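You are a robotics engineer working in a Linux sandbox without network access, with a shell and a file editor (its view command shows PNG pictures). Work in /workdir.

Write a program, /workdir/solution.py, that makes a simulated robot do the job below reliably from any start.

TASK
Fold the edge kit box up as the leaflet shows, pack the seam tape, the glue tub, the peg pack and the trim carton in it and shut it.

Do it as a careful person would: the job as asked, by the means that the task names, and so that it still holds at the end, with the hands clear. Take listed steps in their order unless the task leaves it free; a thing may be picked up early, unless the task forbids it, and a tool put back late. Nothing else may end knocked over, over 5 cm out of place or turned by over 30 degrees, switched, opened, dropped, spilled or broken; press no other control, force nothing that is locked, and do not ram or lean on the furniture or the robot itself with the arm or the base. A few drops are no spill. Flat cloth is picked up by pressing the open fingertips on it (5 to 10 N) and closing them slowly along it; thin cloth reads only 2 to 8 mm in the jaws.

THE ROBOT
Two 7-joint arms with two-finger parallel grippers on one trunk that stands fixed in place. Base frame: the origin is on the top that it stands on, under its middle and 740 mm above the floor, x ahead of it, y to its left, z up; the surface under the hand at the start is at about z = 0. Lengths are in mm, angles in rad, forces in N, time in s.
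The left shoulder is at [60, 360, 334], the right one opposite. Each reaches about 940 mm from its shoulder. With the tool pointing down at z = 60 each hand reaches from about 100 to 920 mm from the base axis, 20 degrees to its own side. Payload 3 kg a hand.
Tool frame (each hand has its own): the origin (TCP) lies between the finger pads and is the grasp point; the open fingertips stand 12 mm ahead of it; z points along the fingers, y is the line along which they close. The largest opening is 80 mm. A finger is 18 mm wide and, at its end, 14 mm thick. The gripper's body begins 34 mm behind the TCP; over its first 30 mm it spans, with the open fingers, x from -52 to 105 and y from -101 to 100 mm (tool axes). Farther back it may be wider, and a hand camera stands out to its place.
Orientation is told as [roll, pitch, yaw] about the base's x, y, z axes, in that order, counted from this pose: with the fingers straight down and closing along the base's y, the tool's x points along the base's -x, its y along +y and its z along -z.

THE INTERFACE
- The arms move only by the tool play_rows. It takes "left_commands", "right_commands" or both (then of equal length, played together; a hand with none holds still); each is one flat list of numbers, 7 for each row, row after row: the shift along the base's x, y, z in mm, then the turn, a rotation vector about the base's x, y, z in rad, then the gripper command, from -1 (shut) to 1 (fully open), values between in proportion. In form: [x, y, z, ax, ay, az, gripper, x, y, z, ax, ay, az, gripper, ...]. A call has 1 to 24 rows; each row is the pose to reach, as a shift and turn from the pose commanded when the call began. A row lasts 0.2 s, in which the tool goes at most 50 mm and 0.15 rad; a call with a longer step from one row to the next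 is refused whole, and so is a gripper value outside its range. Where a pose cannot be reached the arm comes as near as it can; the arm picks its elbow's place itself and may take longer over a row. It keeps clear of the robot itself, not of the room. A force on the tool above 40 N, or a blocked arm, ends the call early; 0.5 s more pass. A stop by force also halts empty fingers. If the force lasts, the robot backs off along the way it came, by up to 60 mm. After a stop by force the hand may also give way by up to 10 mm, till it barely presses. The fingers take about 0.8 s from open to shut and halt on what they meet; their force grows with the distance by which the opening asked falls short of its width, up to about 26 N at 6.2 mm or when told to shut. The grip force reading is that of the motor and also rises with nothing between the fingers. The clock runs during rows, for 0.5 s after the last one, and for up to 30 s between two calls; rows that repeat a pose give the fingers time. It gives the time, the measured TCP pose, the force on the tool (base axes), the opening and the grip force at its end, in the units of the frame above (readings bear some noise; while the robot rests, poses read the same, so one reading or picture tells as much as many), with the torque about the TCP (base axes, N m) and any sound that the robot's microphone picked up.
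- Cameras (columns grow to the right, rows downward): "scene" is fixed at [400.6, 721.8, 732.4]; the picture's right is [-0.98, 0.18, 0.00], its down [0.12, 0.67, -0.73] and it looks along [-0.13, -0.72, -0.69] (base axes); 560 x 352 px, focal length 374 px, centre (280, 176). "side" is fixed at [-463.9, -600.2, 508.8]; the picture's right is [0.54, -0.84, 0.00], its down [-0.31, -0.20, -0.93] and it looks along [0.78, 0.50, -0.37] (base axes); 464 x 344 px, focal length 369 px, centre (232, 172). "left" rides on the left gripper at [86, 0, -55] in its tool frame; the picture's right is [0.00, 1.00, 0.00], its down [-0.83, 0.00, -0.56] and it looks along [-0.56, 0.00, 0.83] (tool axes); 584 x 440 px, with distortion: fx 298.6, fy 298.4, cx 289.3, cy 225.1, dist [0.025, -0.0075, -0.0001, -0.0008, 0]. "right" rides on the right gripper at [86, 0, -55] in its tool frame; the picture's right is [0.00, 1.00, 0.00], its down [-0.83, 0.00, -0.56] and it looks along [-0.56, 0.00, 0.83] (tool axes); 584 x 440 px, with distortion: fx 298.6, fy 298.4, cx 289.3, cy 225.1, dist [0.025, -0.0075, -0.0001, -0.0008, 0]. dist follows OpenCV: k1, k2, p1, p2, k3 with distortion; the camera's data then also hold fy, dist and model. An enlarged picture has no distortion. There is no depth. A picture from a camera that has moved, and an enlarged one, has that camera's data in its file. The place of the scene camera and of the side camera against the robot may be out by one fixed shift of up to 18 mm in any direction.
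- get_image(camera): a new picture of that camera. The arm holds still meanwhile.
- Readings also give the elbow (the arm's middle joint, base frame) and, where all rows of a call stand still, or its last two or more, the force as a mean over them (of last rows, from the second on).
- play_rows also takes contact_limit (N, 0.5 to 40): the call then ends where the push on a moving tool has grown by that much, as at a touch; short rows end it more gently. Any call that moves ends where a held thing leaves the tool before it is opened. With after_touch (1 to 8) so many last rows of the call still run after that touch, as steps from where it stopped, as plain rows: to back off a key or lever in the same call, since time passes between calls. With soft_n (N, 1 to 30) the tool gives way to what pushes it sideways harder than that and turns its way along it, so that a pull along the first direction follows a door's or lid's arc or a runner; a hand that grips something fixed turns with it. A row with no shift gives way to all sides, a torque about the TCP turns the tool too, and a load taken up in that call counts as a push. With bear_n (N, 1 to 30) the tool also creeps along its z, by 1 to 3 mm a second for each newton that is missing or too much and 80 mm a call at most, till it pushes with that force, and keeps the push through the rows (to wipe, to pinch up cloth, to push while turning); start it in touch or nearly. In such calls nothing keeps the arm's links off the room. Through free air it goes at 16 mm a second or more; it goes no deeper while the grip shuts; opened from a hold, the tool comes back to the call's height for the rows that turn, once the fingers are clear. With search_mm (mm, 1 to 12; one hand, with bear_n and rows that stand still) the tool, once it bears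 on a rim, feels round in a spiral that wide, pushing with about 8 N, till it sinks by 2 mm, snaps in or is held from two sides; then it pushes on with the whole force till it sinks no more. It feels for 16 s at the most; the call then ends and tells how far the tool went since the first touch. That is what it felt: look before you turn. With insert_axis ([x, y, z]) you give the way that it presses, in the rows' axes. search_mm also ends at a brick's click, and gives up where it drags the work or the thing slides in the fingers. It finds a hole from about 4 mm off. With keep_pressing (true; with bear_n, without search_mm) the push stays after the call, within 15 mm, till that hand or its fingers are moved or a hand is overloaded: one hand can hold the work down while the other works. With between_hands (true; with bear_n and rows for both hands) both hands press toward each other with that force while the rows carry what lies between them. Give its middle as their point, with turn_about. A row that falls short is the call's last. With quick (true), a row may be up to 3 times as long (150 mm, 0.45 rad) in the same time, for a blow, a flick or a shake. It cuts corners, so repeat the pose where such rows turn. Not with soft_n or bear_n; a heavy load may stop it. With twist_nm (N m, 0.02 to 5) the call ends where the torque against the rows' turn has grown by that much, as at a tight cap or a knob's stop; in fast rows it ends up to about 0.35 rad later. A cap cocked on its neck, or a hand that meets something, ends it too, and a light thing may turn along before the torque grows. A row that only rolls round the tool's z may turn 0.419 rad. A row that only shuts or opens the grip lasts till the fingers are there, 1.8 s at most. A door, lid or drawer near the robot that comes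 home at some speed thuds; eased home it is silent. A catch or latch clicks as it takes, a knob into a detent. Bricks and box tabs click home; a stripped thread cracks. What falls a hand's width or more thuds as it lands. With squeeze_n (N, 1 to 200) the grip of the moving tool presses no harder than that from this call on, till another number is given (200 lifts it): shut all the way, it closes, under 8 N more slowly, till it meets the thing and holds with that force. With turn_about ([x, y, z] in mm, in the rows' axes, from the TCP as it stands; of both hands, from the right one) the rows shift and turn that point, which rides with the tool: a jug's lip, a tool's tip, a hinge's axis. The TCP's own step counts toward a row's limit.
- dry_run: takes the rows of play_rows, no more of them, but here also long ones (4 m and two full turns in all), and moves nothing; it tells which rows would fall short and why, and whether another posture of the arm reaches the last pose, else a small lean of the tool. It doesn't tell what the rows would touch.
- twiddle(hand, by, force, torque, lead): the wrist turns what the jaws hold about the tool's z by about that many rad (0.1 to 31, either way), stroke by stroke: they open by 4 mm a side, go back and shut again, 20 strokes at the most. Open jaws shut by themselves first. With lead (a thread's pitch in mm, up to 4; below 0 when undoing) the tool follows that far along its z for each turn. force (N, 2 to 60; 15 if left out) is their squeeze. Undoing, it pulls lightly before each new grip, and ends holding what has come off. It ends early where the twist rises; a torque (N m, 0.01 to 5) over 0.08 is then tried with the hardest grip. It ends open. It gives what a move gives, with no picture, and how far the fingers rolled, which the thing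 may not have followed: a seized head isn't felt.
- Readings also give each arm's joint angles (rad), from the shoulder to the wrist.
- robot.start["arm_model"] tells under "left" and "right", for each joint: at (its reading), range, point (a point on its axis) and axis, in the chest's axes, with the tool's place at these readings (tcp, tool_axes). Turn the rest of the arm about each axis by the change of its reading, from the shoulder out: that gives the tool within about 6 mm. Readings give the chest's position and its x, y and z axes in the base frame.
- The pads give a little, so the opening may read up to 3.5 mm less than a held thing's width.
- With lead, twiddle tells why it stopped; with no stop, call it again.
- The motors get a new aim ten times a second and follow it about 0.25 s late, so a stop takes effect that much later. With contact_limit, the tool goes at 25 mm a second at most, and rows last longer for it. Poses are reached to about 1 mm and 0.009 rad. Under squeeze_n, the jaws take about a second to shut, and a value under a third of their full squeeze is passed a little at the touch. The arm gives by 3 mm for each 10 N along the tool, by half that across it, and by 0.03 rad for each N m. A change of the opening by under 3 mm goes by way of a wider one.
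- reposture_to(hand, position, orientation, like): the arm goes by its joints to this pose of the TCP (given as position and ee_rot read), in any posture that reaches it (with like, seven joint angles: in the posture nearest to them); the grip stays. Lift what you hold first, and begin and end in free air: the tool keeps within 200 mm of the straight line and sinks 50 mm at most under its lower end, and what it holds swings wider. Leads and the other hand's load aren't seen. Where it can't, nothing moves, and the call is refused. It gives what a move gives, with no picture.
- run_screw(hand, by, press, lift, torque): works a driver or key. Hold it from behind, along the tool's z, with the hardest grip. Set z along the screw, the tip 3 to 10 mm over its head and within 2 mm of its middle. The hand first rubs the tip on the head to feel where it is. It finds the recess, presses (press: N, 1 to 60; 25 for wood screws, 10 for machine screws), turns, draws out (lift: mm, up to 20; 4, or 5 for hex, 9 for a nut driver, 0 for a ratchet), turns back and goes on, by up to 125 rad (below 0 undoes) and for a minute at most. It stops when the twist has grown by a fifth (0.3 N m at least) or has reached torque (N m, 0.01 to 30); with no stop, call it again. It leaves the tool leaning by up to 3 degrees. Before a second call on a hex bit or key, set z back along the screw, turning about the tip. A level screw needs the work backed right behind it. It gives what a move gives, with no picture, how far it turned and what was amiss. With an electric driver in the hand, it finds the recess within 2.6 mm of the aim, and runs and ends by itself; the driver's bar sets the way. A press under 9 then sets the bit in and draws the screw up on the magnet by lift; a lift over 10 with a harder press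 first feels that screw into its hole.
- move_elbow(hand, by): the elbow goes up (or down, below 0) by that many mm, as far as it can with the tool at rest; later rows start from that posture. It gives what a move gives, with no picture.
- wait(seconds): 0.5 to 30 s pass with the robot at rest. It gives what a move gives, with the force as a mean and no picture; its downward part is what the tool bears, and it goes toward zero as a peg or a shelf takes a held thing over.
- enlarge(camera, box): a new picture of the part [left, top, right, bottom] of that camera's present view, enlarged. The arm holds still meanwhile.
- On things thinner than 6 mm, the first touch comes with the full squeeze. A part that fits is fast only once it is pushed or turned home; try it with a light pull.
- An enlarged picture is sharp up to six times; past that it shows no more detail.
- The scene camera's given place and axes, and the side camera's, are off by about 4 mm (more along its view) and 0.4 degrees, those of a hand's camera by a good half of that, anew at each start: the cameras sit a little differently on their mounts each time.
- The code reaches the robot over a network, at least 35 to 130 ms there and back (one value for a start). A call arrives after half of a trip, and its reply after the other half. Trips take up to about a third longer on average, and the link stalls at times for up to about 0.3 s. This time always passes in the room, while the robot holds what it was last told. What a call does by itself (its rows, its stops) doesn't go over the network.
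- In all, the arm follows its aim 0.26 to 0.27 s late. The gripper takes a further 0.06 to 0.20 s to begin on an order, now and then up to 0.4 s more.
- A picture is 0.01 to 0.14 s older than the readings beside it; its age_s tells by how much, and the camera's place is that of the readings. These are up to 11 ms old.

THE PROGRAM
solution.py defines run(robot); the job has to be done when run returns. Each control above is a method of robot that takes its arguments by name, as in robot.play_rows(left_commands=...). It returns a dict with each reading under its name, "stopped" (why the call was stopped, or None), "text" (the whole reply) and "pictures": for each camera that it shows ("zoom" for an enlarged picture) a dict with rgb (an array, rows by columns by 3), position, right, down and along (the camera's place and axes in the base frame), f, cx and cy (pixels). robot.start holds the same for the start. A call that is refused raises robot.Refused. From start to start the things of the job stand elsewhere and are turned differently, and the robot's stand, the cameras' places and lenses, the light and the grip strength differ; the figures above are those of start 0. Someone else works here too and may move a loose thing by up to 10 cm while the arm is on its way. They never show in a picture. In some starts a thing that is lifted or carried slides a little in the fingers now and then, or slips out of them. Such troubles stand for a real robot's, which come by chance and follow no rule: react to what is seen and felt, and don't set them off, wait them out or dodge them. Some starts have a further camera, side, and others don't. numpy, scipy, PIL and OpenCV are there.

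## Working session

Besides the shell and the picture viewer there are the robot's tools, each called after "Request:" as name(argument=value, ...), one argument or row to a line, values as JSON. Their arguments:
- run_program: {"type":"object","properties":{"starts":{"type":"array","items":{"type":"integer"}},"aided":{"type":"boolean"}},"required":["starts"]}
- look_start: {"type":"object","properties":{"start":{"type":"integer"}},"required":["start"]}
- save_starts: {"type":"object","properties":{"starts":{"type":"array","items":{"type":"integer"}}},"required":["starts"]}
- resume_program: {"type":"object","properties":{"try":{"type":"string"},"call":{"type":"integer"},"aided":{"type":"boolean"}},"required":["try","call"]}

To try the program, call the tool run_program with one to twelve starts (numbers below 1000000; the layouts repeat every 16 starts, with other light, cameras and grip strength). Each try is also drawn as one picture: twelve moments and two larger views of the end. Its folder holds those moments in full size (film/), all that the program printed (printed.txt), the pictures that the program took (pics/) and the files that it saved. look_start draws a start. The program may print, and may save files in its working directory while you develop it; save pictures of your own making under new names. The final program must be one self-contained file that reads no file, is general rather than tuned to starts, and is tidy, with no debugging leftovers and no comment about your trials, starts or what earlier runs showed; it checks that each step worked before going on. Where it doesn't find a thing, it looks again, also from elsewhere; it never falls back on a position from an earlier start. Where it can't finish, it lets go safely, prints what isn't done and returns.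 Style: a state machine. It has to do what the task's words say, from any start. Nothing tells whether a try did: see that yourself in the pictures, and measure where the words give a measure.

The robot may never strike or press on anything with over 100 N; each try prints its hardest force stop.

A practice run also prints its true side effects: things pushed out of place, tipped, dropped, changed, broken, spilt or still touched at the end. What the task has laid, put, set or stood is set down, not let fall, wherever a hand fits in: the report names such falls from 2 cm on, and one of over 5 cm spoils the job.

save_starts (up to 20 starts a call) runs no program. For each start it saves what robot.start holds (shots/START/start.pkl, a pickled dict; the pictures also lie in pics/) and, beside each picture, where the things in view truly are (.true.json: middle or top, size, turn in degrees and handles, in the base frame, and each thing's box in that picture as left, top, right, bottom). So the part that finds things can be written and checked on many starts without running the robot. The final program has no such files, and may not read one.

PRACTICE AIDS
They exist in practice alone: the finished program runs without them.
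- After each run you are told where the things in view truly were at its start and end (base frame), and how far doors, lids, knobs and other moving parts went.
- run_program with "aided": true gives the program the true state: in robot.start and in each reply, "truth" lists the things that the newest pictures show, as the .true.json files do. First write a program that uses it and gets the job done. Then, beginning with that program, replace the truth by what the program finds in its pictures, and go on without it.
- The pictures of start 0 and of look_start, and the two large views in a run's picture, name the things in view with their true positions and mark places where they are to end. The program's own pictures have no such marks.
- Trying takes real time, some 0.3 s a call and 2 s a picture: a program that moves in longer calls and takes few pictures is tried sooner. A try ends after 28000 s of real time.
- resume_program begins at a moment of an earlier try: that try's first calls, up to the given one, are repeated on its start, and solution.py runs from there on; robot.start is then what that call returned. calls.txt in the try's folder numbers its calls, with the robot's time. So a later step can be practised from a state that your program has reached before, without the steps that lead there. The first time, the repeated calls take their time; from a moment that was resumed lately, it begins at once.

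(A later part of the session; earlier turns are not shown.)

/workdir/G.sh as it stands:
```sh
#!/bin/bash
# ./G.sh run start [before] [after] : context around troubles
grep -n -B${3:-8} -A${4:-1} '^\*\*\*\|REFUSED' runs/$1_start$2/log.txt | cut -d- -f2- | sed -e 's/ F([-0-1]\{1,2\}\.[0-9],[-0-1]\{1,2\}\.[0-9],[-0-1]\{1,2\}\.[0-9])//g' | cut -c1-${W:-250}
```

```bash
cd /workdir; ./G.sh 061 8 12 8; echo; ./G.sh 061 10 9 2; echo; grep -h "dry" runs/061_start6/log.txt | cut -d'"' -f2 | sed 's/[0-9.]\+ mm.*rad/N/' | cut -c1-120 | sort | uniq -c | sort -rn | head
```

```text
102 t189 set_down:7<fetch:8   R(274.8,-115.3,185.3) w55.8 |  
103 t193 move_one:12<clear_table:5   L(99.9,-0.1,248.4) w80.0 R(62.2,-339.4,247.4) w79.8 |  (210.6,159.5,6.3)
104 t194 move_one:12<clear_table:5 reposture_to  L(100.0,-0.1,248.3) w80.0 R(62.7,-338.3,247.7) w79.8 |  (210.6,159.5,6.3)
105 t197 move_one:5<clear_table:5   L(217.4,247.1,318.0) w80.0 |  (210.6,159.7,6.2)
106 reachable_grip:3<move_one:7 dry []
107 t201 take:3<park:5   R(250.2,-116.2,117.6) w55.7 |  
  SPOT peg pack 1.79 (250.0,-115.0,0.0) moved(0.0,1.0) err(-1.0,1.0) 0 z[0.0, 22.0] tilt0 pic [(108, 'right')]
109 t204 take:8<park:5   R(250.5,-115.3,35.0) w55.7 |  
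110 t206 take:9<park:5   R(250.6,-115.7,8.1) w55.7 |  
111 t208 take:11<park:5   R(250.6,-115.7,8.1) w39.6 |  
112 t210 take:14<park:5   R(250.3,-115.0,39.5) w39.6 |  
113 t213 convey:1<park:6   R(330.3,-260.7,39.3) w27.5 |   STOP stopped in row 12 (right hand): the held thing left the tool; the commanded pose is now the measured one
110:113 convey:1<park:6 REFUSED play_rows was refused: row 1 steps farther than a row can; nothing moved
111:*** TROUBLE in clear the table: play_rows was refused: row 1 steps farther than a row can; nothing moved
114 t216 put_aside:5<let_go:3   R(73.7,-430.2,4.6) w0.0 |  (210.6,159.7,6.2)
115 t218 release:1<put_aside:6   R(73.6,-430.2,4.5) w47.7 |  (210.6,159.7,6.2)
116 t219 let_go:7<recover:1   R(73.6,-430.2,4.5) w59.9 |  (210.6,159.7,6.2)
117 t221 let_go:8<recover:1   R(72.5,-430.7,44.1) w59.9 |  (210.6,159.7,6.2)
118 t222 let_go:9<recover:1   R(73.2,-430.9,51.3) w59.9 |  (210.6,159.7,6.2) out of reach, approached as far as the arm can: row 2 (row 2: joint 4 at its end (1 is at th
117:*** TROUBLE in recovery: a pose is out of reach
119 t224 let_go:7<give_up:2   R(73.1,-431.0,51.2) w71.7 |  (210.6,159.7,6.2)
120 t225 let_go:8<give_up:2   R(73.1,-431.0,51.2) w71.7 |  (210.6,159.7,6.2) out of reach, approached as far as the arm can: row 1 (row 1: the arm would meet the robot's
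=== END state=clear the table call 120 t225 real 220

33 t55 move_one:5<clear_table:5   L(176.7,264.1,317.4) w80.0 |  (214.8,172.1,-1.7)
34 reachable_grip:3<move_one:7 dry []
35 t59 take:3<fetch:6   R(55.0,-85.8,117.2) w69.8 |  
  SPOT seam tape 1.84 (41.0,-122.0,0.0) moved(-3.0,-2.0) err(-2.0,-1.0) 0 z[0.0, 19.0] tilt0 pic [(36, 'right')]
37 t62 take:8<fetch:6   R(40.3,-123.5,38.5) w69.8 |  
38 t64 take:9<fetch:6   R(40.1,-122.0,13.3) w69.8 |  
39 t66 take:11<fetch:6   R(40.2,-121.8,14.8) F(-0.6,0.0,3.9) w54.3 |  
40 t67 take:14<fetch:6   R(39.8,-122.9,21.3) w38.6 |   STOP stopped in row 3 (right hand): the held thing left the tool; the commanded pose is now the measured one
41 t68 take:14<fetch:6   R(40.2,-123.6,45.8) w14.6 |  
38:*** TROUBLE in clear the table: the seam tape is not between the fingers
42 t70 put_aside:5<let_go:3   R(-164.1,-299.8,23.9) w0.0 |  (214.8,172.2,-1.8) touch
43 t72 release:1<put_aside:6   R(-164.7,-298.2,28.7) F(-1.3,1.4,14.4) w61.3 |  (214.8,172.2,-1.8)
-
  SPOT peg pack 1.47 (534.0,-327.0,-90.0) moved(-2.0,1.0) err(-1.0,-2.0) 0 z[0.0, 22.0] tilt0 pic [(131, 'right')]
132 t236 set_down:7<park:7   R(364.3,-328.3,188.2) w55.5 |  
133 t238 move_one:5<clear_table:5   L(177.9,262.3,317.8) w80.0 |  (215.0,172.4,-1.7)
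134 t241 move_one:4<clear_table:5   L(95.6,0.7,246.9) w80.0 R(107.1,-338.9,246.9) w79.7 |  (214.9,172.3,-1.8)
135 t242 move_one:4<clear_table:5 reposture_to  R(105.4,-339.3,248.0) w79.7 |  (214.9,172.3,-1.8)
136 t246 move_one:5<clear_table:5   L(176.0,263.9,319.0) w80.0 |  (214.8,172.1,-1.7)
137 t249 move_one:4<clear_table:5   L(95.7,0.4,247.7) w80.0 R(106.6,-339.9,248.0) w79.7 |  (214.9,172.3,-1.8)
138 t253 move_one:5<clear_table:5   R(177.5,-726.4,317.6) w79.7 |  (214.9,172.3,-1.8)
139 reachable_grip:3<move_one:7 dry [('left hand would fall short', 'row 2, 3, 4 (row 2: the arm would meet the other arm; short by 34.0 mm and 0.0 rad; no clear posture reaches the last pose from here; it does with the tool turn')]
129:*** TROUBLE in clear the table: no hand reaches the trim carton
=== END state=clear the table call 139 t253 real 254

     20 row 1, 2, 3, 4, 5 (row 1: the arm would meet the robot's body; short by N; another posture of the arm reaches the last p
     20 row 1, 2, 3, 4 (row 1: the arm would meet the robot's body; short by N; another posture of the arm reaches the last pose
     13 row 2 (row 2: the arm would meet the robot's body; short by N; another posture of the arm reaches the last pose)
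      1 row 1, 2 (row 1: the arm would meet the robot's body; short by N; another posture of the arm reaches the last pose)
      1 99 reachable_grip:3<move_one:7 dry [('left hand would fall short', 'row 1, 2, 3, 4 (row 1: the arm is stretched; short b
      1 98 reachable_grip:3<move_one:7 dry [('left hand would fall short', 'row 1, 2, 3, 4 (row 1: the arm would meet the other 
      1 97 reachable_grip:3<move_one:7 dry [('left hand would fall short', 'row 1, 2, 3, 4 (row 1: the arm is stretched; short b
      1 96 reachable_grip:3<move_one:7 dry [('left hand would fall short', 'row 1, 2, 3, 4 (row 1: the arm is stretched; short b
      1 95 reachable_grip:3<move_one:7 dry [('left hand would fall short', 'row 1, 2, 3, 4 (row 1: the arm is stretched; short b
      1 94 reachable_grip:3<move_one:7 dry [('left hand would fall short', 'row 1, 2, 3, 4 (row 1: the arm would meet the other 
```

```bash
cd /workdir; sed -n '/=== fold up the left side/,/=== turn in/p' runs/061_start1/log.txt | cut -c1-200 | grep -v "let_go\|look:" | sed -n '1,16p;26,80p'; grep -n "def side" -A22 steps.py | head -50
```

```text
=== fold up the left side | call 72 t141 real 146
73 t145 carry_blank:3<bring:11   L(343.8,521.0,317.8) w80.2 R(0.3,-82.2,114.7) w79.5 |  (245.9,-174.9,19.1)
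  FIT ok 0.1s (244.7,-175.4,19.2) n155 0.99 err(-1.3,-0.1,0.0) 
76 t148 carry_blank:6<bring:11   R(-1.1,-81.7,13.2) w79.5 |  (245.9,-174.9,19.1)
77 t149 carry_blank:6<bring:11   R(-0.8,-83.1,12.1) w79.5 |  (245.9,-174.9,19.1)
78 t149 carry_blank:6<bring:11   R(-2.0,-82.9,13.0) w79.5 |  (245.9,-174.9,19.1)
79 t152 carry_blank:7<bring:11   R(-1.1,-82.6,6.7) F(-0.6,1.0,0.5) w79.4 |  (245.2,-175.0,19.0) touch
80 t153 carry_blank:8<bring:11   R(-1.1,-82.4,6.4) F(-0.4,-0.2,2.9) w79.4 |  (245.4,-175.0,18.9)
81 t156 carry_blank:9<bring:11   R(0.1,-81.5,5.8) F(-0.3,0.7,4.0) w57.3 |  (245.6,-175.9,18.9)
82 t156 carry_blank:14<bring:11   R(0.2,-81.5,6.5) w57.2 |  (245.2,-176.2,19.0)
83 t161 carry_blank:15<bring:11   R(0.3,-81.3,6.0) F(-0.7,0.1,-1.0) w57.2 |  (269.6,-49.3,0.2)
84 t162 carry_blank:16<bring:11   R(0.3,-81.2,5.9) F(0.8,-3.1,7.8) w57.2 |  (269.4,-49.0,0.4)
85 t164 carry_blank:17<bring:11   R(0.7,-81.4,6.1) w79.9 |  (268.7,-48.7,0.2)
  FIT ok 0.1s (268.8,-49.0,0.2) n422 1.00 err(0.0,-0.5,0.0) 
91 t175 crease:4<fold_side:4   L(44.2,44.7,84.1) w0.2 R(-154.4,-19.8,69.9) w80.0 |  (268.8,-48.5,0.2)
92 t177 hold_down:2<crease:5   L(44.8,45.3,13.7) F(-1.1,-0.7,-0.7) w0.2 |  (268.8,-48.5,0.2)
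102 t195 lift_edge:17<crease:8   L(44.7,45.5,4.8) F(0.3,1.7,24.3) w0.2 R(-145.1,-19.8,3.7) F(-5.4,-3.0,0.0) w80.4 |  (271.8,-49.8,0.8)
103 t197 lift_edge:21<crease:8   L(44.9,45.8,4.6) F(2.8,1.6,22.9) w0.2 R(-143.6,-19.3,10.1) F(-7.4,-4.9,-2.9) w80.4 | LS=12 (272.9,-50.0,1.1)
104 t200 lift_edge:21<crease:8   L(44.5,45.7,4.4) F(4.0,1.7,25.0) w0.2 R(-137.3,-16.5,26.7) F(-7.8,-2.9,0.5) w80.4 | LS=32 (274.7,-50.8,1.9)
105 t203 crease:12<fold_side:4   L(44.5,45.8,5.9) F(-0.4,0.7,6.5) w0.2 R(-95.6,-12.7,48.3) F(0.4,1.1,1.3) w80.4 | LS=42 (275.9,-51.0,2.2) STOP stopped in row 10 (right hand): the force on the tool pas
*** TROUBLE in fold up the left side: stopped in row 10 (right hand): the force on the tool passed its limit at 40 N (the readings are from after the stop); the commanded pose is now the measured one
  FIT ok 0.1s (275.9,-48.2,2.4) n410 1.00 err(-0.3,-0.3,-0.1) LS=45/41
=== fold up the left side | call 115 t221 real 244
116 t226 crease:4<fold_side:4   L(44.8,44.5,85.0) w0.1 R(-154.2,-20.4,69.9) w80.4 |  (276.1,-47.8,2.5)
117 t228 hold_down:2<crease:5   L(44.8,43.7,15.7) w0.1 |  (276.1,-47.8,2.5)
118 t230 hold_down:3<crease:5   L(44.5,43.7,7.2) F(-0.1,-0.8,1.1) w0.1 |  (276.1,-47.8,2.5) touch
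119 t231 hold_down:5<crease:5   L(44.6,43.8,4.8) F(-4.9,3.8,20.1) w0.1 |  (276.2,-47.8,2.3)
120 t234 crease:11<fold_side:4   L(44.8,43.7,4.9) F(-5.0,4.1,24.0) w0.1 R(-143.0,-21.5,30.4) w80.4 |  (276.2,-47.8,2.3)
121 t238 crease:12<fold_side:4   L(44.3,43.2,4.5) F(-3.2,3.7,25.5) w0.1 R(-68.9,-19.9,26.2) F(-4.4,-0.8,3.4) w79.5 | LS=136 LFE=-2 LBE=-2 (277.7,-48.0,2.6)
122 t244 crease:13<fold_side:4 wait  L(44.3,43.2,4.5) F(-2.9,3.2,25.3) w0.1 R(-68.6,-19.8,26.0) F(-4.0,-0.3,3.5) w79.6 | LFE=-3 LBE=-3 (277.8,-48.2,2.5)
123 t246 crease:14<fold_side:4   L(44.4,43.2,4.5) F(-2.7,2.4,26.2) w0.1 R(-121.6,-19.3,37.1) F(-0.6,-1.3,0.2) w80.1 | LS=80 LFE=-1 LBE=-1 (277.9,-48.3,2.7)
  FIT ok 0.1s (276.9,-48.5,2.6) n412 1.00 err(-0.1,-0.5,-0.0) LS=80/80
=== fold up the right side | call 128 t256 real 283
129 t260 bring:15<fold_side:1   R(69.4,-515.2,317.8) w80.1 |  (277.0,-47.9,2.6)
130 t264 hold_side:4<bring:20   L(-89.7,25.3,84.0) w36.2 |  (277.0,-48.0,2.6)
131 t266 hold_side:5<bring:20   L(-90.1,24.4,24.1) F(1.1,-0.2,-1.0) w36.2 |  (277.0,-48.0,2.6)
132 t268 hold_side:6<bring:20   L(-86.6,26.2,24.2) w2.8 | LS=90 (278.2,-50.0,2.5)
133 t269 carry:1<bring:21   L(-86.5,25.8,24.2) F(-0.8,-1.1,1.1) w2.8 |  (270.1,-49.1,0.0)
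  FIT ok 0.1s (269.9,-49.8,0.0) n410 1.00 err(-0.5,-0.4,-0.1) LS=81/80
140 t282 crease:4<fold_side:4   L(-45.2,45.2,84.4) w0.0 R(153.5,-21.1,70.7) F(-0.2,1.3,-0.4) w80.1 |  (270.3,-49.3,0.2)
141 t285 hold_down:2<crease:5   L(-45.6,45.1,14.0) w0.0 |  (270.3,-49.3,0.2)
142 t287 hold_down:3<crease:5   L(-45.0,45.3,5.6) F(0.2,-0.9,1.4) w0.0 |  (270.0,-49.3,0.1) touch
143 t288 hold_down:5<crease:5   L(-44.9,45.3,3.9) F(-0.3,3.0,19.4) w0.0 |  (270.0,-49.3,0.1)
144 t290 lift_edge:8<crease:8   L(-44.9,45.3,3.9) F(0.1,3.9,24.6) w0.0 R(152.7,-20.4,7.7) F(-1.1,0.8,0.2) w80.1 |  (270.0,-49.3,0.1)
145 t292 lift_edge:9<crease:8   L(-45.1,45.3,3.9) F(-0.1,4.5,23.9) w0.0 R(150.5,-20.6,2.6) w80.1 |  (270.3,-49.3,0.2)
146 t292 lift_edge:9<crease:8   L(-45.1,45.3,3.9) F(-0.4,3.0,23.6) w0.0 R(150.3,-20.5,2.0) w80.1 |  (270.3,-49.3,0.2)
147 t293 lift_edge:9<crease:8   L(-45.1,45.3,3.9) F(-0.6,4.0,23.6) w0.0 R(150.6,-20.2,1.0) w80.1 |  (270.3,-49.3,0.2)
148 t295 lift_edge:10<crease:8   L(-45.1,45.4,3.9) F(-0.4,3.7,23.4) w0.0 R(146.7,-19.7,1.4) w80.0 |  (270.3,-49.5,0.2) touch
149 t297 lift_edge:12<crease:8   L(-45.3,45.4,3.9) F(-0.4,3.5,23.9) w0.0 R(145.4,-19.4,1.6) F(6.2,-1.8,0.0) w79.6 |  (270.3,-49.5,0.2)
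150 t299 lift_edge:14<crease:8   L(-45.2,45.3,3.9) F(-1.9,3.9,24.4) w0.0 R(143.8,-20.0,4.3) F(8.7,-0.7,-1.1) w79.5 | RS=6 (270.0,-49.5,0.2)
151 t300 lift_edge:17<crease:8   L(-45.1,45.3,3.7) F(-1.4,2.1,24.0) w0.0 R(145.3,-19.4,3.2) F(7.4,-3.8,-0.9) w79.6 | RS=4 (269.2,-50.0,-0.2)
152 t302 lift_edge:21<crease:8   L(-45.0,45.6,3.9) F(-4.1,3.3,23.2) w0.0 R(143.7,-19.6,10.1) F(11.6,-6.2,-0.9) w79.6 | RS=12 (268.5,-50.1,-0.3)
153 t305 lift_edge:21<crease:8   L(-44.8,45.6,3.9) F(-4.7,3.9,23.5) w0.0 R(136.7,-19.3,27.5) F(8.6,-4.3,0.3) w79.6 | RS=35 (268.0,-50.0,-0.4)
154 t309 crease:12<fold_side:4   L(-44.9,45.4,3.9) F(-4.5,3.3,23.4) w0.0 R(66.5,-17.4,26.0) F(6.0,-1.6,4.6) w79.6 | RS=138 RFE=-6 RBE=-6 (268.0,-50.0,-0.5)
155 t315 crease:13<fold_side:4 wait  L(-44.9,45.4,3.9) F(-5.0,3.0,23.9) w0.0 R(66.1,-17.4,25.6) F(5.4,-1.5,4.0) w79.6 | RFE=-8 RBE=-8 (268.0,-50.0,-0.5)
156 t317 crease:14<fold_side:4   L(-44.8,45.4,3.9) F(-3.9,2.9,23.0) w0.0 R(117.5,-16.7,35.7) w79.6 | RS=81 RFE=-1 RBE=-1 (268.0,-50.1,-0.5)
  FIT ok 0.1s (268.0,-50.2,-0.5) n395 1.00 err(-0.0,-0.3,0.0) RS=82/81 LS=80/79
=== turn in the right front ear | call 161 t325 real 366
38:def side(b,X,s):
39-    RH=X.R(0,10,120) if s>0 else X.R(-180,15,50)
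40-    C=Crease(X,86.5*s,-20,0 if s>0 else 180,True,80,m=s)
41-    b.play(left=[X.tip(-45*s,45,70,RH)+(-1,)],right=[C.pose(0,[60,0,70])])
42-    hold(b,X,'left',-45*s,45,RH,high=30)
43-    du=lift(b,X,'right',C,49,((14,11,1.3),(35,12,2)),high=30)
44-    b.play(right=[fold_pose(C,49,t,du,d=min(10,5+(t-45)/8),lean_max=22) for t in range(45,141,5)],step=5); wait(b,6); rep(b,X,'over')
45-    b.play(right=[fold_pose(C,49,t,du,lean_max=22) for t in range(135,59,-15)],step=8); rep(b,X,'let go',['right'])
46-    b.sync('left'); b.play(**{h:[([*b.p[h][:2],120],b.R[h])] for h in HANDS},step=20)
47-def put(X,p,R,c): return (X.P(*p)-R@np.array(c,float),R)
48-def ear_pose(X,sx,sy,f,off=0,w=45,z=30):
49-    e=np.array([-sx*sind(f),sy*cosd(f)]); n=np.array([sx*cosd(f),sy*sind(f)])
50-    r=np.interp(f,[0,60,90,90.01,130],[40,44,48,35.7,40])
51-    c=np.array([86.5*sx,78.5*sy])+r*e+(1.5+off)*n
52-    R=X.R(-90*sy,np.interp(f,[0,100],[0,20]),90*sy)
53-    if sx<0: R=Ry(D(np.interp(f,[0,70],[8,0])))@R
54-    return put(X,(*c,z),R,(-8.5,sx*sy*(w/2+(12.3 if f>90 else 0)),12))+(w/40-1,)
55-def ear(b,X,sx,sy,top,G=None):
56-    h,o=('right','left') if sy<0 else ('left','right'); y=-25*sy
57-    RH=lambda X:X.R(90*sy,15,-90*sy); P=ear_pose(G or X,sx,sy,0,20)
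58-    b.play(**{h:[(P[0]+[0,0,55],)+P[1:]],o:[X.tip(90*sx,y,80,RH(X))+(0,)]})
59-    b.play(**{o:[X.tip(90*sx,y,24,RH(X))]},step=20)
60-    b.play(**{o:[X.tip(86.5*sx,y,24,RH(X))+(-1,)]*5},squeeze_n=200); rep(b,X,f'pinch {b.last[o+"_grip_width"]}')
```

```bash
cd /workdir && ls && wc -l src/* dev.py && cat build.sh && cat src/10_geometry* src/30_motion*
```

```text
G.sh
L.sh
L2.sh
__pycache__
armsim.py
base.py
build.sh
dev.py
e.py
e1.py
e2.py
fake.py
fake2.py
fk.sh
kin.py
lib_img.py
mk.sh
mont.py
opt.py
pics
plan.py
runs
shots
solution.py
src
start0
steps.py
tmp
  207 src/10_geometry.py
  235 src/20_vision.py
  169 src/30_motion.py
  106 src/40_bench.py
  428 src/50_folding.py
  259 src/60_packing.py
   84 src/70_job.py
  265 dev.py
 1753 total
#!/bin/bash
# ./build.sh            -> final program
# ./build.sh dev [file] -> with the logging wrapper (and a further file of overrides)
cd /workdir; cat src/[1-7]*.py > solution.py
if [ "$1" = dev ]; then cat dev.py $2 >> solution.py; fi
python3 -m py_compile solution.py && wc -l solution.py
"""Fold the edge kit box, pack four things in it and shut it.

Lengths are in mm and angles in degrees. The box frame has its origin on the table under the middle of the
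box's floor, with y toward the lid and z up.
"""
import math
import re
from collections import namedtuple
from functools import partial

import cv2
import numpy as np
from scipy.spatial.transform import Rotation


class Trouble(Exception):
    """A step did not work."""


# ---------------------------------------------------------------- geometry

HANDS = ('left', 'right')
TOOL_DOWN = np.diag([-1.0, 1.0, -1.0])
DOWN = np.array([0.0, 0.0, -1.0])
TIP = 12.0            # the fingertips stand this far ahead of the TCP
FINGER_HALF = 8.5     # half the width of a fingertip
FINGER_THICK = 12.3
CAMERA = np.array([86.0, 0.0, -55.0])
CAMERA_TILT = 34.0
HAND_POINTS = np.array([(x, y, z) for x in (-20, 20) for y in range(-102, 103, 34) for z in (-34, -100)]
                       + [(x, y, z) for x in (-52, 75, 105) for y in (-18, 18) for z in (-43, -80)]
                       + [(x, y, z) for x in (-38, 38) for y in (-38, 38) for z in (-120, -170, -220)], float)

Pose = namedtuple('Pose', 'p R opening', defaults=[None])


def cos(angle):
    return math.cos(math.radians(angle))


def sin(angle):
    return math.sin(math.radians(angle))


def heading(angle):
    return np.array([cos(angle), sin(angle)])


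def wrap(angle, middle=0.0, period=360.0):
    return (angle - middle + period / 2) % period - period / 2 + middle


def turn(axis, angle):
    return cv2.Rodrigues(np.asarray(axis, float) * math.radians(angle))[0]


def turn_z(angle):
    return turn((0, 0, 1), angle)


def rotvec(R):
    return Rotation.from_matrix(R).as_rotvec()


def yaw_of(R):
    return math.degrees(math.atan2(-R[1, 0], -R[0, 0]))


def moved(pose, shift, opening=None):
    return Pose(pose.p + shift, pose.R, pose.opening if opening is None else opening)


def raised(pose, height, opening=None):
    return moved(pose, -height * DOWN, opening)


def backed_off(pose, distance):
    return moved(pose, -distance * pose.R[:, 2])


class Frame:
    """A place and a heading on the table."""

    def __init__(self, x=0.0, y=0.0, yaw=0.0):
        self.o, self.yaw, self.Q = np.array([x, y, 0.0]), yaw, turn_z(yaw)

    def point(self, p):
        return np.asarray(p, float) @ self.Q.T + self.o

    def local(self, p):
        return (np.asarray(p, float) - self.o) @ self.Q

    def child(self, x, y, yaw=0.0):
        return Frame(*self.point((x, y, 0))[:2], self.yaw + yaw)

    def tool(self, yaw, lean=0.0, toward=0.0):
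        """Fingers down, turned by yaw, with the wrist leaning toward the given heading."""
        return self.Q @ turn((-sin(toward), cos(toward), 0), lean) @ turn_z(yaw) @ TOOL_DOWN

    def put(self, p, R, opening=None, at=(0.0, 0.0, TIP)):
        """The pose that brings the tool's point `at` to p."""
        return Pose(self.point(p) - R @ np.asarray(at, float), R, opening)


BASE = Frame()


def rectangle(x0, x1, y0, y1):
    return [(x0, y0), (x1, y0), (x1, y1), (x0, y1)]


def circle(radius):
    return [radius * heading(angle) for angle in range(0, 360, 10)]


def box_panels():
    """name: (parent, a point of the hinge, the outward direction, the outline in the flat blank)"""
    wing = [(81.5, 136.5), (96, 142.5), (107, 153.5), (116.5, 169), (122.9, 183), (122.9, 260.5), (81.5, 277)]
    panels = {
        'floor': (None, None, None, rectangle(-86.5, 86.5, -81.5, 81.5)),
        'front wall': ('floor', (0, -81.5), (0, -1), rectangle(-86.5, 86.5, -130.5, -81.5)),
        'wall top': ('front wall', (0, -130.5), (0, -1), rectangle(-84, 84, -137.4, -130.5)),
        'inner wall': ('wall top', (0, -137.4), (0, -1), [(-81, -184.3), (81, -184.3), (83.7, -137.4), (-83.7, -137.4)]),
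        'back wall': ('floor', (0, 81.5), (0, 1), rectangle(-86.5, 86.5, 81.5, 130.5)),
        'lid': ('back wall', (0, 130.5), (0, 1), rectangle(-81.5, 81.5, 130.5, 283.4)),
        'flap': ('lid', (0, 283.4), (0, 1), [(-77, 283.4), (77, 283.4), (65.3, 323.8), (-65.3, 323.8)]),
    }
    for side, s in (('left', -1), ('right', 1)):
        panels[side + ' tab'] = ('inner wall', (0, -184.3), (0, -1), rectangle(30 * s, 63 * s, -187.2, -184.3))
        panels[side + ' side'] = ('floor', (86.5 * s, 0), (s, 0), rectangle(86.5 * s, 135.5 * s, -78.5, 78.5))
        panels[side + ' wing'] = ('lid', (81.5 * s, 0), (s, 0), [(s * x, y) for x, y in wing])
        for end, t, tip in (('front', -1, 138), ('back', 1, 134.5)):
            ear = [(89.5, 78.5), (133.6, 78.5), (133.6, tip - 20), (123.6, tip), (89.5, tip)]
            panels[f'{side} {end} ear'] = (side + ' side', (0, 78.5 * t), (0, t), [(s * x, t * y) for x, y in ear])
    return panels


PANELS = box_panels()
CARD = 3.0


def panel_frames(folds):
    """Each panel's turn and shift in the box frame, for the given fold angles."""
    frames = {}
    for name, (parent, hinge, out, _) in PANELS.items():
        if parent is None:
            frames[name] = (np.eye(3), np.zeros(3))
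        else:
            pivot, Q = np.array([*hinge, CARD / 2]), turn((out[1], -out[0], 0), folds.get(name, 0.0))
            R, t = frames[parent]
            frames[name] = (R @ Q, t + R @ (pivot - Q @ pivot))
    return frames


def plates(box, folds):
    """The corners of every panel, on both its faces, in the base frame."""
    return [box.point(np.array([(x, y, z) for z in (0, CARD) for x, y in PANELS[name][3]]) @ R.T + t)
            for name, (R, t) in panel_frames(folds).items()]


def rim_samples(spacing=7.0):
    """Points along every panel's rim: the panel's number, the point and the rim's direction."""
    rows = []
    for k, (_, _, _, outline) in enumerate(PANELS.values()):
        corners = np.array(outline, float)
        for a, b in zip(corners, np.roll(corners, -1, axis=0)):
            length = np.linalg.norm(b - a)
            n = int(length / spacing)
            rows += [(k, *(a + (b - a) * (i + 1) / (n + 1)), z, *(b - a) / length, 0)
                     for i in range(n) for z in (0, CARD)]
    rows = np.array(rows)
    return rows[:, 0].astype(int), rows[:, 1:4], rows[:, 4:]


RIM_PANEL, RIM_POINT, RIM_WAY = rim_samples()


def rims(box, folds):
    """The rim samples and their directions in the base frame."""
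    R, t = (np.array(part)[RIM_PANEL] for part in zip(*panel_frames(folds).values()))
    return box.point(np.einsum('nij,nj->ni', R, RIM_POINT) + t), np.einsum('nij,nj->ni', R, RIM_WAY) @ box.Q.T


class Item(namedtuple('Item', 'name length width height hole colour berth slide')):
    """A thing to pack. It is set down at its berth in the box frame and then slid along x."""

    @property
    def round(self):
        return self.length == self.width

    def outline(self):
        if self.round:
            return circle(self.width / 2)
        return rectangle(-self.length / 2, self.length / 2, -self.width / 2, self.width / 2)


ITEMS = (Item('seam tape', 54, 54, 19, 32, (3, 14, 0.25), (15, 44), 35),
         Item('glue tub', 50, 50, 23, 0, (315, 30, 0.15), (-24, 46), 0),
         Item('peg pack', 80, 40, 22, 0, (174, 14, 0.2), (3, -24), -56),
         Item('trim carton', 70, 45, 20, 0, (43, 10, 0.56), (18, -25), 0))
LEAFLET = rectangle(-96, 96, -210, 210)


def footprint(item, place):
    return place.point([(x, y, 0) for x, y in item.outline()])


# ---------------------------------------------------------------- motion

SHOULDER = {'left': np.array([60.0, 360.0]), 'right': np.array([60.0, -360.0])}
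HOME = {'left': Pose(np.array([310.0, 170.0, 260.0]), BASE.tool(-90), 80),
        'right': Pose(np.array([310.0, -170.0, 260.0]), BASE.tool(90), 80)}
ASIDE = {'left': Pose(np.array([400.0, 430.0, 330.0]), BASE.tool(-60), 80),
         'right': Pose(np.array([370.0, -560.0, 330.0]), BASE.tool(30), 80)}
SHOULDER_HEIGHT = 334
NEAREST_WRIST = 290   # the wrist gets no nearer than this to its own shoulder
ROWS_PER_CALL = 24
FULL_SQUEEZE = 200


def wrist_yaw(hand, pose):
    """The tool's yaw, counted within the range that the wrist can turn through at that place."""
    x, y = pose.p[:2] - SHOULDER[hand]
    return wrap(yaw_of(pose.R), math.degrees(math.atan2(y, x)) + (45 if hand == 'right' else -45))


def shoulder_room(hand, pose):
    """The wrist's distance from its shoulder, at the worst place between the pose and 110 mm over it."""
    x, y, z = backed_off(pose, 215).p - (*SHOULDER[hand], SHOULDER_HEIGHT)
    return math.hypot(x, y, min(0, z + 110))


def route(hand, start, goal):
    """The way from one pose to another on which the wrist turns round its free side."""
    yaws = [wrist_yaw(hand, pose) for pose in (start, goal)]
    if abs(yaws[0] - yaws[1]) < 135:
        return [goal]
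    return [Pose((start.p + goal.p) / 2, BASE.tool(sum(yaws) / 2)), goal]


class Arms:
    """Plays paths of poses and keeps track of the pose that each hand was last told to take."""

    def __init__(self, robot):
        self.robot, self.reply = robot, robot.start
        self.aim = {hand: self.pose(hand) for hand in HANDS}

    def call(self, control, **arguments):
        try:
            return getattr(self.robot, control)(**arguments)
        except self.robot.Refused as refusal:
            raise Trouble(f'{control} was refused: {refusal}') from None

    def pose(self, hand):
        R = Rotation.from_euler('xyz', self.reply[hand + '_ee_rot']).as_matrix() @ TOOL_DOWN
        return Pose(np.array(self.reply[hand + '_position'], float), R, self.width(hand))

    def tip(self, hand):
        pose = self.pose(hand)
        return pose.p + TIP * pose.R[:, 2]

    def width(self, hand):
        return self.reply[hand + '_grip_width']

    def force(self, hand):
        return np.array(self.reply.get(hand + '_mean force', self.reply[hand + '_force']), float)

    def sync(self, hand):
        self.aim[hand] = self.pose(hand)._replace(opening=self.aim[hand].opening)

    def keys(self, hand, path):
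        """The present aim and the path, with the opening filled in where a pose leaves it as it is."""
        keys = [self.aim[hand]]
        for pose in path:
            keys.append(pose if pose.opening is not None else pose._replace(opening=keys[-1].opening))
        return keys

    def rows(self, hand, path, step, spin):
        """Poses along the path, at most `step` mm and `spin` degrees apart, and closer at both ends."""
        keys = self.keys(hand, path)
        legs = [(b.p - a.p, rotvec(b.R @ a.R.T)) for a, b in zip(keys, keys[1:])]
        spans = [max(np.linalg.norm(shift) / step, math.degrees(np.linalg.norm(twist)) / spin) for shift, twist in legs]
        spans = [span if span > 1e-6 else 1.0 for span in spans]
        ends, slowest = np.cumsum(spans), min(1.0, 5 / step)
        rows, done, pace = [], 0.0, 0.0
        while done < ends[-1] - 1e-6:
            pace = min(1.0, pace + max(slowest, 0.34), max(slowest, 0.4 * (ends[-1] - done)))
            done = min(ends[-1], done + pace)
            k = int(np.searchsorted(ends, done - 1e-9))
            part = 1 - (ends[k] - done) / spans[k]
            R = Rotation.from_rotvec(part * legs[k][1]).as_matrix() @ keys[k].R
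            rows.append(Pose(keys[k].p + part * legs[k][0], R, keys[k + 1].opening))
        return rows

    def commands(self, hand, rows):
        aim = self.aim[hand]
        return [float(value) for row in rows
                for value in (*(row.p - aim.p), *rotvec(row.R @ aim.R.T), np.clip(row.opening / 40 - 1, -1, 1))]

    def play(self, paths, step=35.0, spin=7.5, **options):
        """Follow a path with one hand or both. Tells whether a touch ended the move; other stops are trouble."""
        paths = {hand: self.rows(hand, path, step, spin) for hand, path in paths.items()}
        done, length = 0, max(map(len, paths.values()))
        while done < length:
            numbers = range(done, min(length, done + ROWS_PER_CALL))
            batch = {hand: [rows[min(k, len(rows) - 1)] for k in numbers] for hand, rows in paths.items()}
            self.reply = self.call('play_rows', **options,
                                   **{hand + '_commands': self.commands(hand, rows) for hand, rows in batch.items()})
            stop, short = self.reply['stopped'], 'out of reach' in self.reply['text']
            for hand, rows in batch.items():
                self.aim[hand] = rows[-1]
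                astray = np.linalg.norm(self.pose(hand).p - rows[-1].p) > 2.5 > np.linalg.norm(self.force(hand))
                if stop or short or astray or 'bear_n' in options:
                    self.sync(hand)
            if stop and 'as much as was asked' in stop:
                return True
            if short or (stop and 'left the tool' not in stop):
                raise Trouble(stop or 'a pose is out of reach')
            row = re.search(r'row (\d+)', stop or '')
            done += int(row.group(1)) if row else len(numbers)
        return False

    def move(self, hand, *path, **options):
        return self.play({hand: path}, **options)

    def shift(self, hand, by, **options):
        return self.move(hand, moved(self.aim[hand], by), **options)

    def stay(self, hand, rows, opening=None, **options):
        self.move(hand, *[raised(self.aim[hand], 0, opening)] * rows, step=1, **options)

    def settle(self, hand, pose, step):
        """Go to a pose in free air and take out what the arm misses it by."""
        self.move(hand, pose, step=step)
        for _ in range(2):
            if np.linalg.norm(self.pose(hand).p - pose.p) > 0.25:
                self.sync(hand)
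                self.move(hand, pose, step=2)

    def bear(self, hand, force, rows, **options):
        self.stay(hand, rows, bear_n=force, insert_axis=DOWN.tolist(), **options)

    def wait(self, seconds):
        self.reply = self.call('wait', seconds=seconds)

    def reaches(self, hand, path):
        reply = self.call('dry_run', **{hand + '_commands': self.commands(hand, self.keys(hand, path)[1:])})
        return f'{hand} hand would fall short' not in reply

    def rise(self, height, hands=HANDS):
        """Straight up, till the TCP is at least that high."""
        for hand in hands:
            self.sync(hand)
        paths = {hand: [raised(self.aim[hand], height - self.aim[hand].p[2])]
                 for hand in hands if self.aim[hand].p[2] < height - 1}
        if paths:
            self.play(paths, step=20)

    def travel(self, **goals):
        self.play({hand: route(hand, self.aim[hand], goal) for hand, goal in goals.items()})

    def home(self):
        """Both hands high over the work, with the elbows in their plain posture."""
        self.rise(120)
        self.travel(**HOME)
        for hand, side in zip(HANDS, (-1, 1)):
            joints = self.reply[hand + '_joint angles']
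            if abs(joints[2]) > 0.05 or abs(joints[4]) > 0.08:
                x, y = HOME[hand].p[:2] - SHOULDER[hand]
                bearing = side * math.atan2(y, x)
                self.reply = self.call('reposture_to', hand=hand, position=HOME[hand].p.tolist(),
                                       orientation=[0.0, 0.0, side * math.pi / 2],
                                       like=[bearing, -0.3, 0.0, 2.6, 0.0, 0.8, bearing - math.pi / 2])
            self.sync(hand)
```

```bash
cd /workdir && cat src/40_bench* src/70_job*
```

```text
# ---------------------------------------------------------------- what the cameras have shown

TRAY = {name: 90.0 for name in ('left side', 'right side', 'left front ear', 'right front ear',
                                'front wall', 'wall top', 'inner wall')}

ROBOT_FEET = ([((x, 0), radius, height) for x, radius, height in ((0, 55, 80), (30, 42, 122), (-25, 42, 400), (-75, 42, 122))]
              + [((x, y), radius, height) for y in (-360, 360) for x, radius, height in ((60, 78, 100), (60, 66, 400), (-15, 92, 100))])


def camera_over(x, y, z):
    """The pose in which the hand's camera looks straight down from that place."""
    return BASE.put((x, y, z), BASE.tool(0, CAMERA_TILT, 0), 80, CAMERA)


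class Bench:
    """Looks at the table and keeps what is known of the box, the items and their surroundings."""

    def __init__(self, arms):
        self.arms = arms
        self.seats = {hand: np.zeros(6) for hand in HANDS}
        self.box, self.folds, self.hoped, self.locked = None, {}, {}, set()
        self.places, self.bare, self.leaflet, self.wall = {}, None, None, None
        self.tours = 0

    def view(self, hand):
        return View(self.arms.call('get_image', camera=hand)['pictures'][hand], self.seats[hand])

    def views(self):
        return [self.view(hand) for hand in HANDS]

    def tour(self):
        """Pictures of the whole table, taken from other places each time."""
        dx, dy = ((0, 0), (30, -110), (-20, 60))[self.tours % 3]
        self.tours += 1
        self.arms.rise(320)
        stations = ((BASE.put((400, 150 + dy, 318), TOOL_DOWN, 80), BASE.put((400, -280 + dy, 318), TOOL_DOWN, 80)),
                    (camera_over(260 + dx, 20 + dy, 450), camera_over(260 + dx, -330 + 2 * dy, 450)),
                    (camera_over(260 + dx, 310, 420), camera_over(260 + dx, -30, 420)))
        views = []
        for left, right in stations:
            self.arms.travel(left=left, right=right)
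            views += self.views()
        self.arms.home()
        return views + self.views()

    def survey(self):
        """Find the flat blank, by which the cameras are set right, and all that stands round it."""
        views = self.tour()
        fit = fit_box(views, *align_box(views, search_box(views, {}), {})[1:], seats=list(self.seats.values()))
        if fit.matched < 500 or fit.share < 0.8:
            raise Trouble('the flat box is not found')
        self.box, self.bare = fit.box, bare_table(views, fit.box, {})
        self.leaflet = search_leaflet(self.bare)
        self.wall = TABLE.places()[self.bare.sum(1) > 40, 0, 0].max()
        self.find_items(views, ITEMS)
        spots = TABLE.draw(*(footprint(item, place) for item, place in self.places.items()))
        self.bare |= TABLE.grow(spots, 25)

    def find_items(self, views, items):
        for item in items:
            score, place = search_item(views, item)
            if score < 0.6:
                raise Trouble(f'the {item.name} is not found')
            self.places[item] = place

    def find_box(self, views):
        """Find the box again, with its folds as they were or as the last step should have left them."""
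        before = {**dict.fromkeys(self.hoped, 0.0), **self.folds}
        guesses = [{**before, **self.hoped}] + [before] * bool(self.hoped)
        free = [name for name in before if name not in self.locked and not name.endswith('ear')]
        for start in (lambda folds: self.box, lambda folds: search_box(views, folds)):
            _, box, folds = max((align_box(views, start(folds), folds, free) for folds in guesses), key=lambda a: a[0])
            fit = fit_box(views, box, folds, free)
            if fit.matched > 50 and fit.share > 0.7:
                self.box, self.folds, self.hoped = fit.box, fit.folds, {}
                return True
        return False

    def look(self):
        """Take the hands out of the way and see where and how the box stands."""
        self.arms.home()
        if not (self.find_box(self.views()) or self.find_box(self.tour())):
            raise Trouble('the box is not found')

    def glance(self):
        """See where the box stands without moving the hands."""
        if not self.find_box(self.views()):
            raise Trouble('the box is not where it was')

    def angle(self, name):
        return self.folds.get(name, 0.0)

    def expect(self, name, low, high):
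        if not low <= self.angle(name) <= high:
            raise Trouble(f'the {name} stands at {self.angle(name):.0f} degrees')

    def clearance(self, pose):
        """How far a hand in that pose keeps off the leaflet, the wall behind the table and the robot's feet."""
        points = pose.p + HAND_POINTS @ pose.R.T
        x, y, z = self.leaflet.local(points).T
        gaps = [np.maximum(np.abs(y) - 210, np.abs(x) - 96 * (1 - z / 265)) - 8, self.wall - points[:, 0] - 5]
        gaps += [np.maximum(np.linalg.norm(points[:, :2] - centre, axis=1) - radius, points[:, 2] - height)
                 for centre, radius, height in ROBOT_FEET]
        return np.min(gaps)


# ---------------------------------------------------------------- the state machine

TRIES = 4


class Job:
    """Runs the states in turn. A state acts, checks what it did and raises Trouble if that is not right."""

    def __init__(self, robot):
        self.arms = Arms(robot)
        self.bench = Bench(self.arms)
        self.folder, self.packer = folder, packer = Folder(self.arms, self.bench), Packer(self.arms, self.bench)
        self.states = {
            'find everything': self.bench.survey,
            'clear the table': packer.clear_table,
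            'fold up the left side': partial(folder.fold_side, 'left'),
            'fold up the right side': partial(folder.fold_side, 'right'),
            'turn in the right front ear': partial(folder.fold_front_ear, 'right'),
            'turn in the left front ear': partial(folder.fold_front_ear, 'left'),
            'roll and lock the front wall': folder.fold_front,
            'turn in the back ears': folder.fold_back_ears,
            'crease the flap': folder.fold_flap,
            'crease the left wing': partial(folder.fold_wing, 'left'),
            'crease the right wing': partial(folder.fold_wing, 'right'),
            'lift the lid': folder.lift_lid,
            'raise the back wall': folder.raise_back_wall,
            **{'pack the ' + item.name: partial(self.pack, item) for item in ITEMS},
            'shut the lid': folder.shut_lid,
        }
        self.state = next(iter(self.states))

    def pack(self, item):
        self.folder.bring(PACK_AT)
        self.packer.pack(item)

    def let_go(self):
        """Set down what is held, open the fingers and draw the hands back."""
        arms = self.arms
        self.packer.put_aside()
        for hand in HANDS:
            arms.sync(hand)
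            if arms.tip(hand)[2] < 170:
                arms.stay(hand, 3, min(80, arms.width(hand) + 12))
                arms.shift(hand, -40 * arms.aim[hand].R[:, 2], step=8)
        arms.rise(200)

    def recover(self):
        self.let_go()
        if self.state == 'find everything':
            return
        if self.state.startswith(('clear', 'pack')):
            self.bench.find_items(self.bench.tour(), [item for item in ITEMS if item not in self.packer.packed])
        self.bench.look()

    def remaining(self):
        names = list(self.states)
        return names[names.index(self.state):]

    def run(self):
        failures = 0
        while self.state:
            try:
                if failures:
                    self.recover()
                self.states[self.state]()
            except Trouble as trouble:
                failures += 1
                print(f'Could not {self.state}: {trouble}.')
                if failures == TRIES:
                    return self.give_up()
            else:
                self.state, failures = next(iter(self.remaining()[1:]), None), 0
        print('The box is folded, packed and shut.')

    def give_up(self):
        try:
            self.let_go()
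        except Trouble as trouble:
            print(f'Could not draw the hands back: {trouble}.')
        print('Not done: ' + ', '.join(self.remaining()) + '.')


def run(robot):
    Job(robot).run()
```

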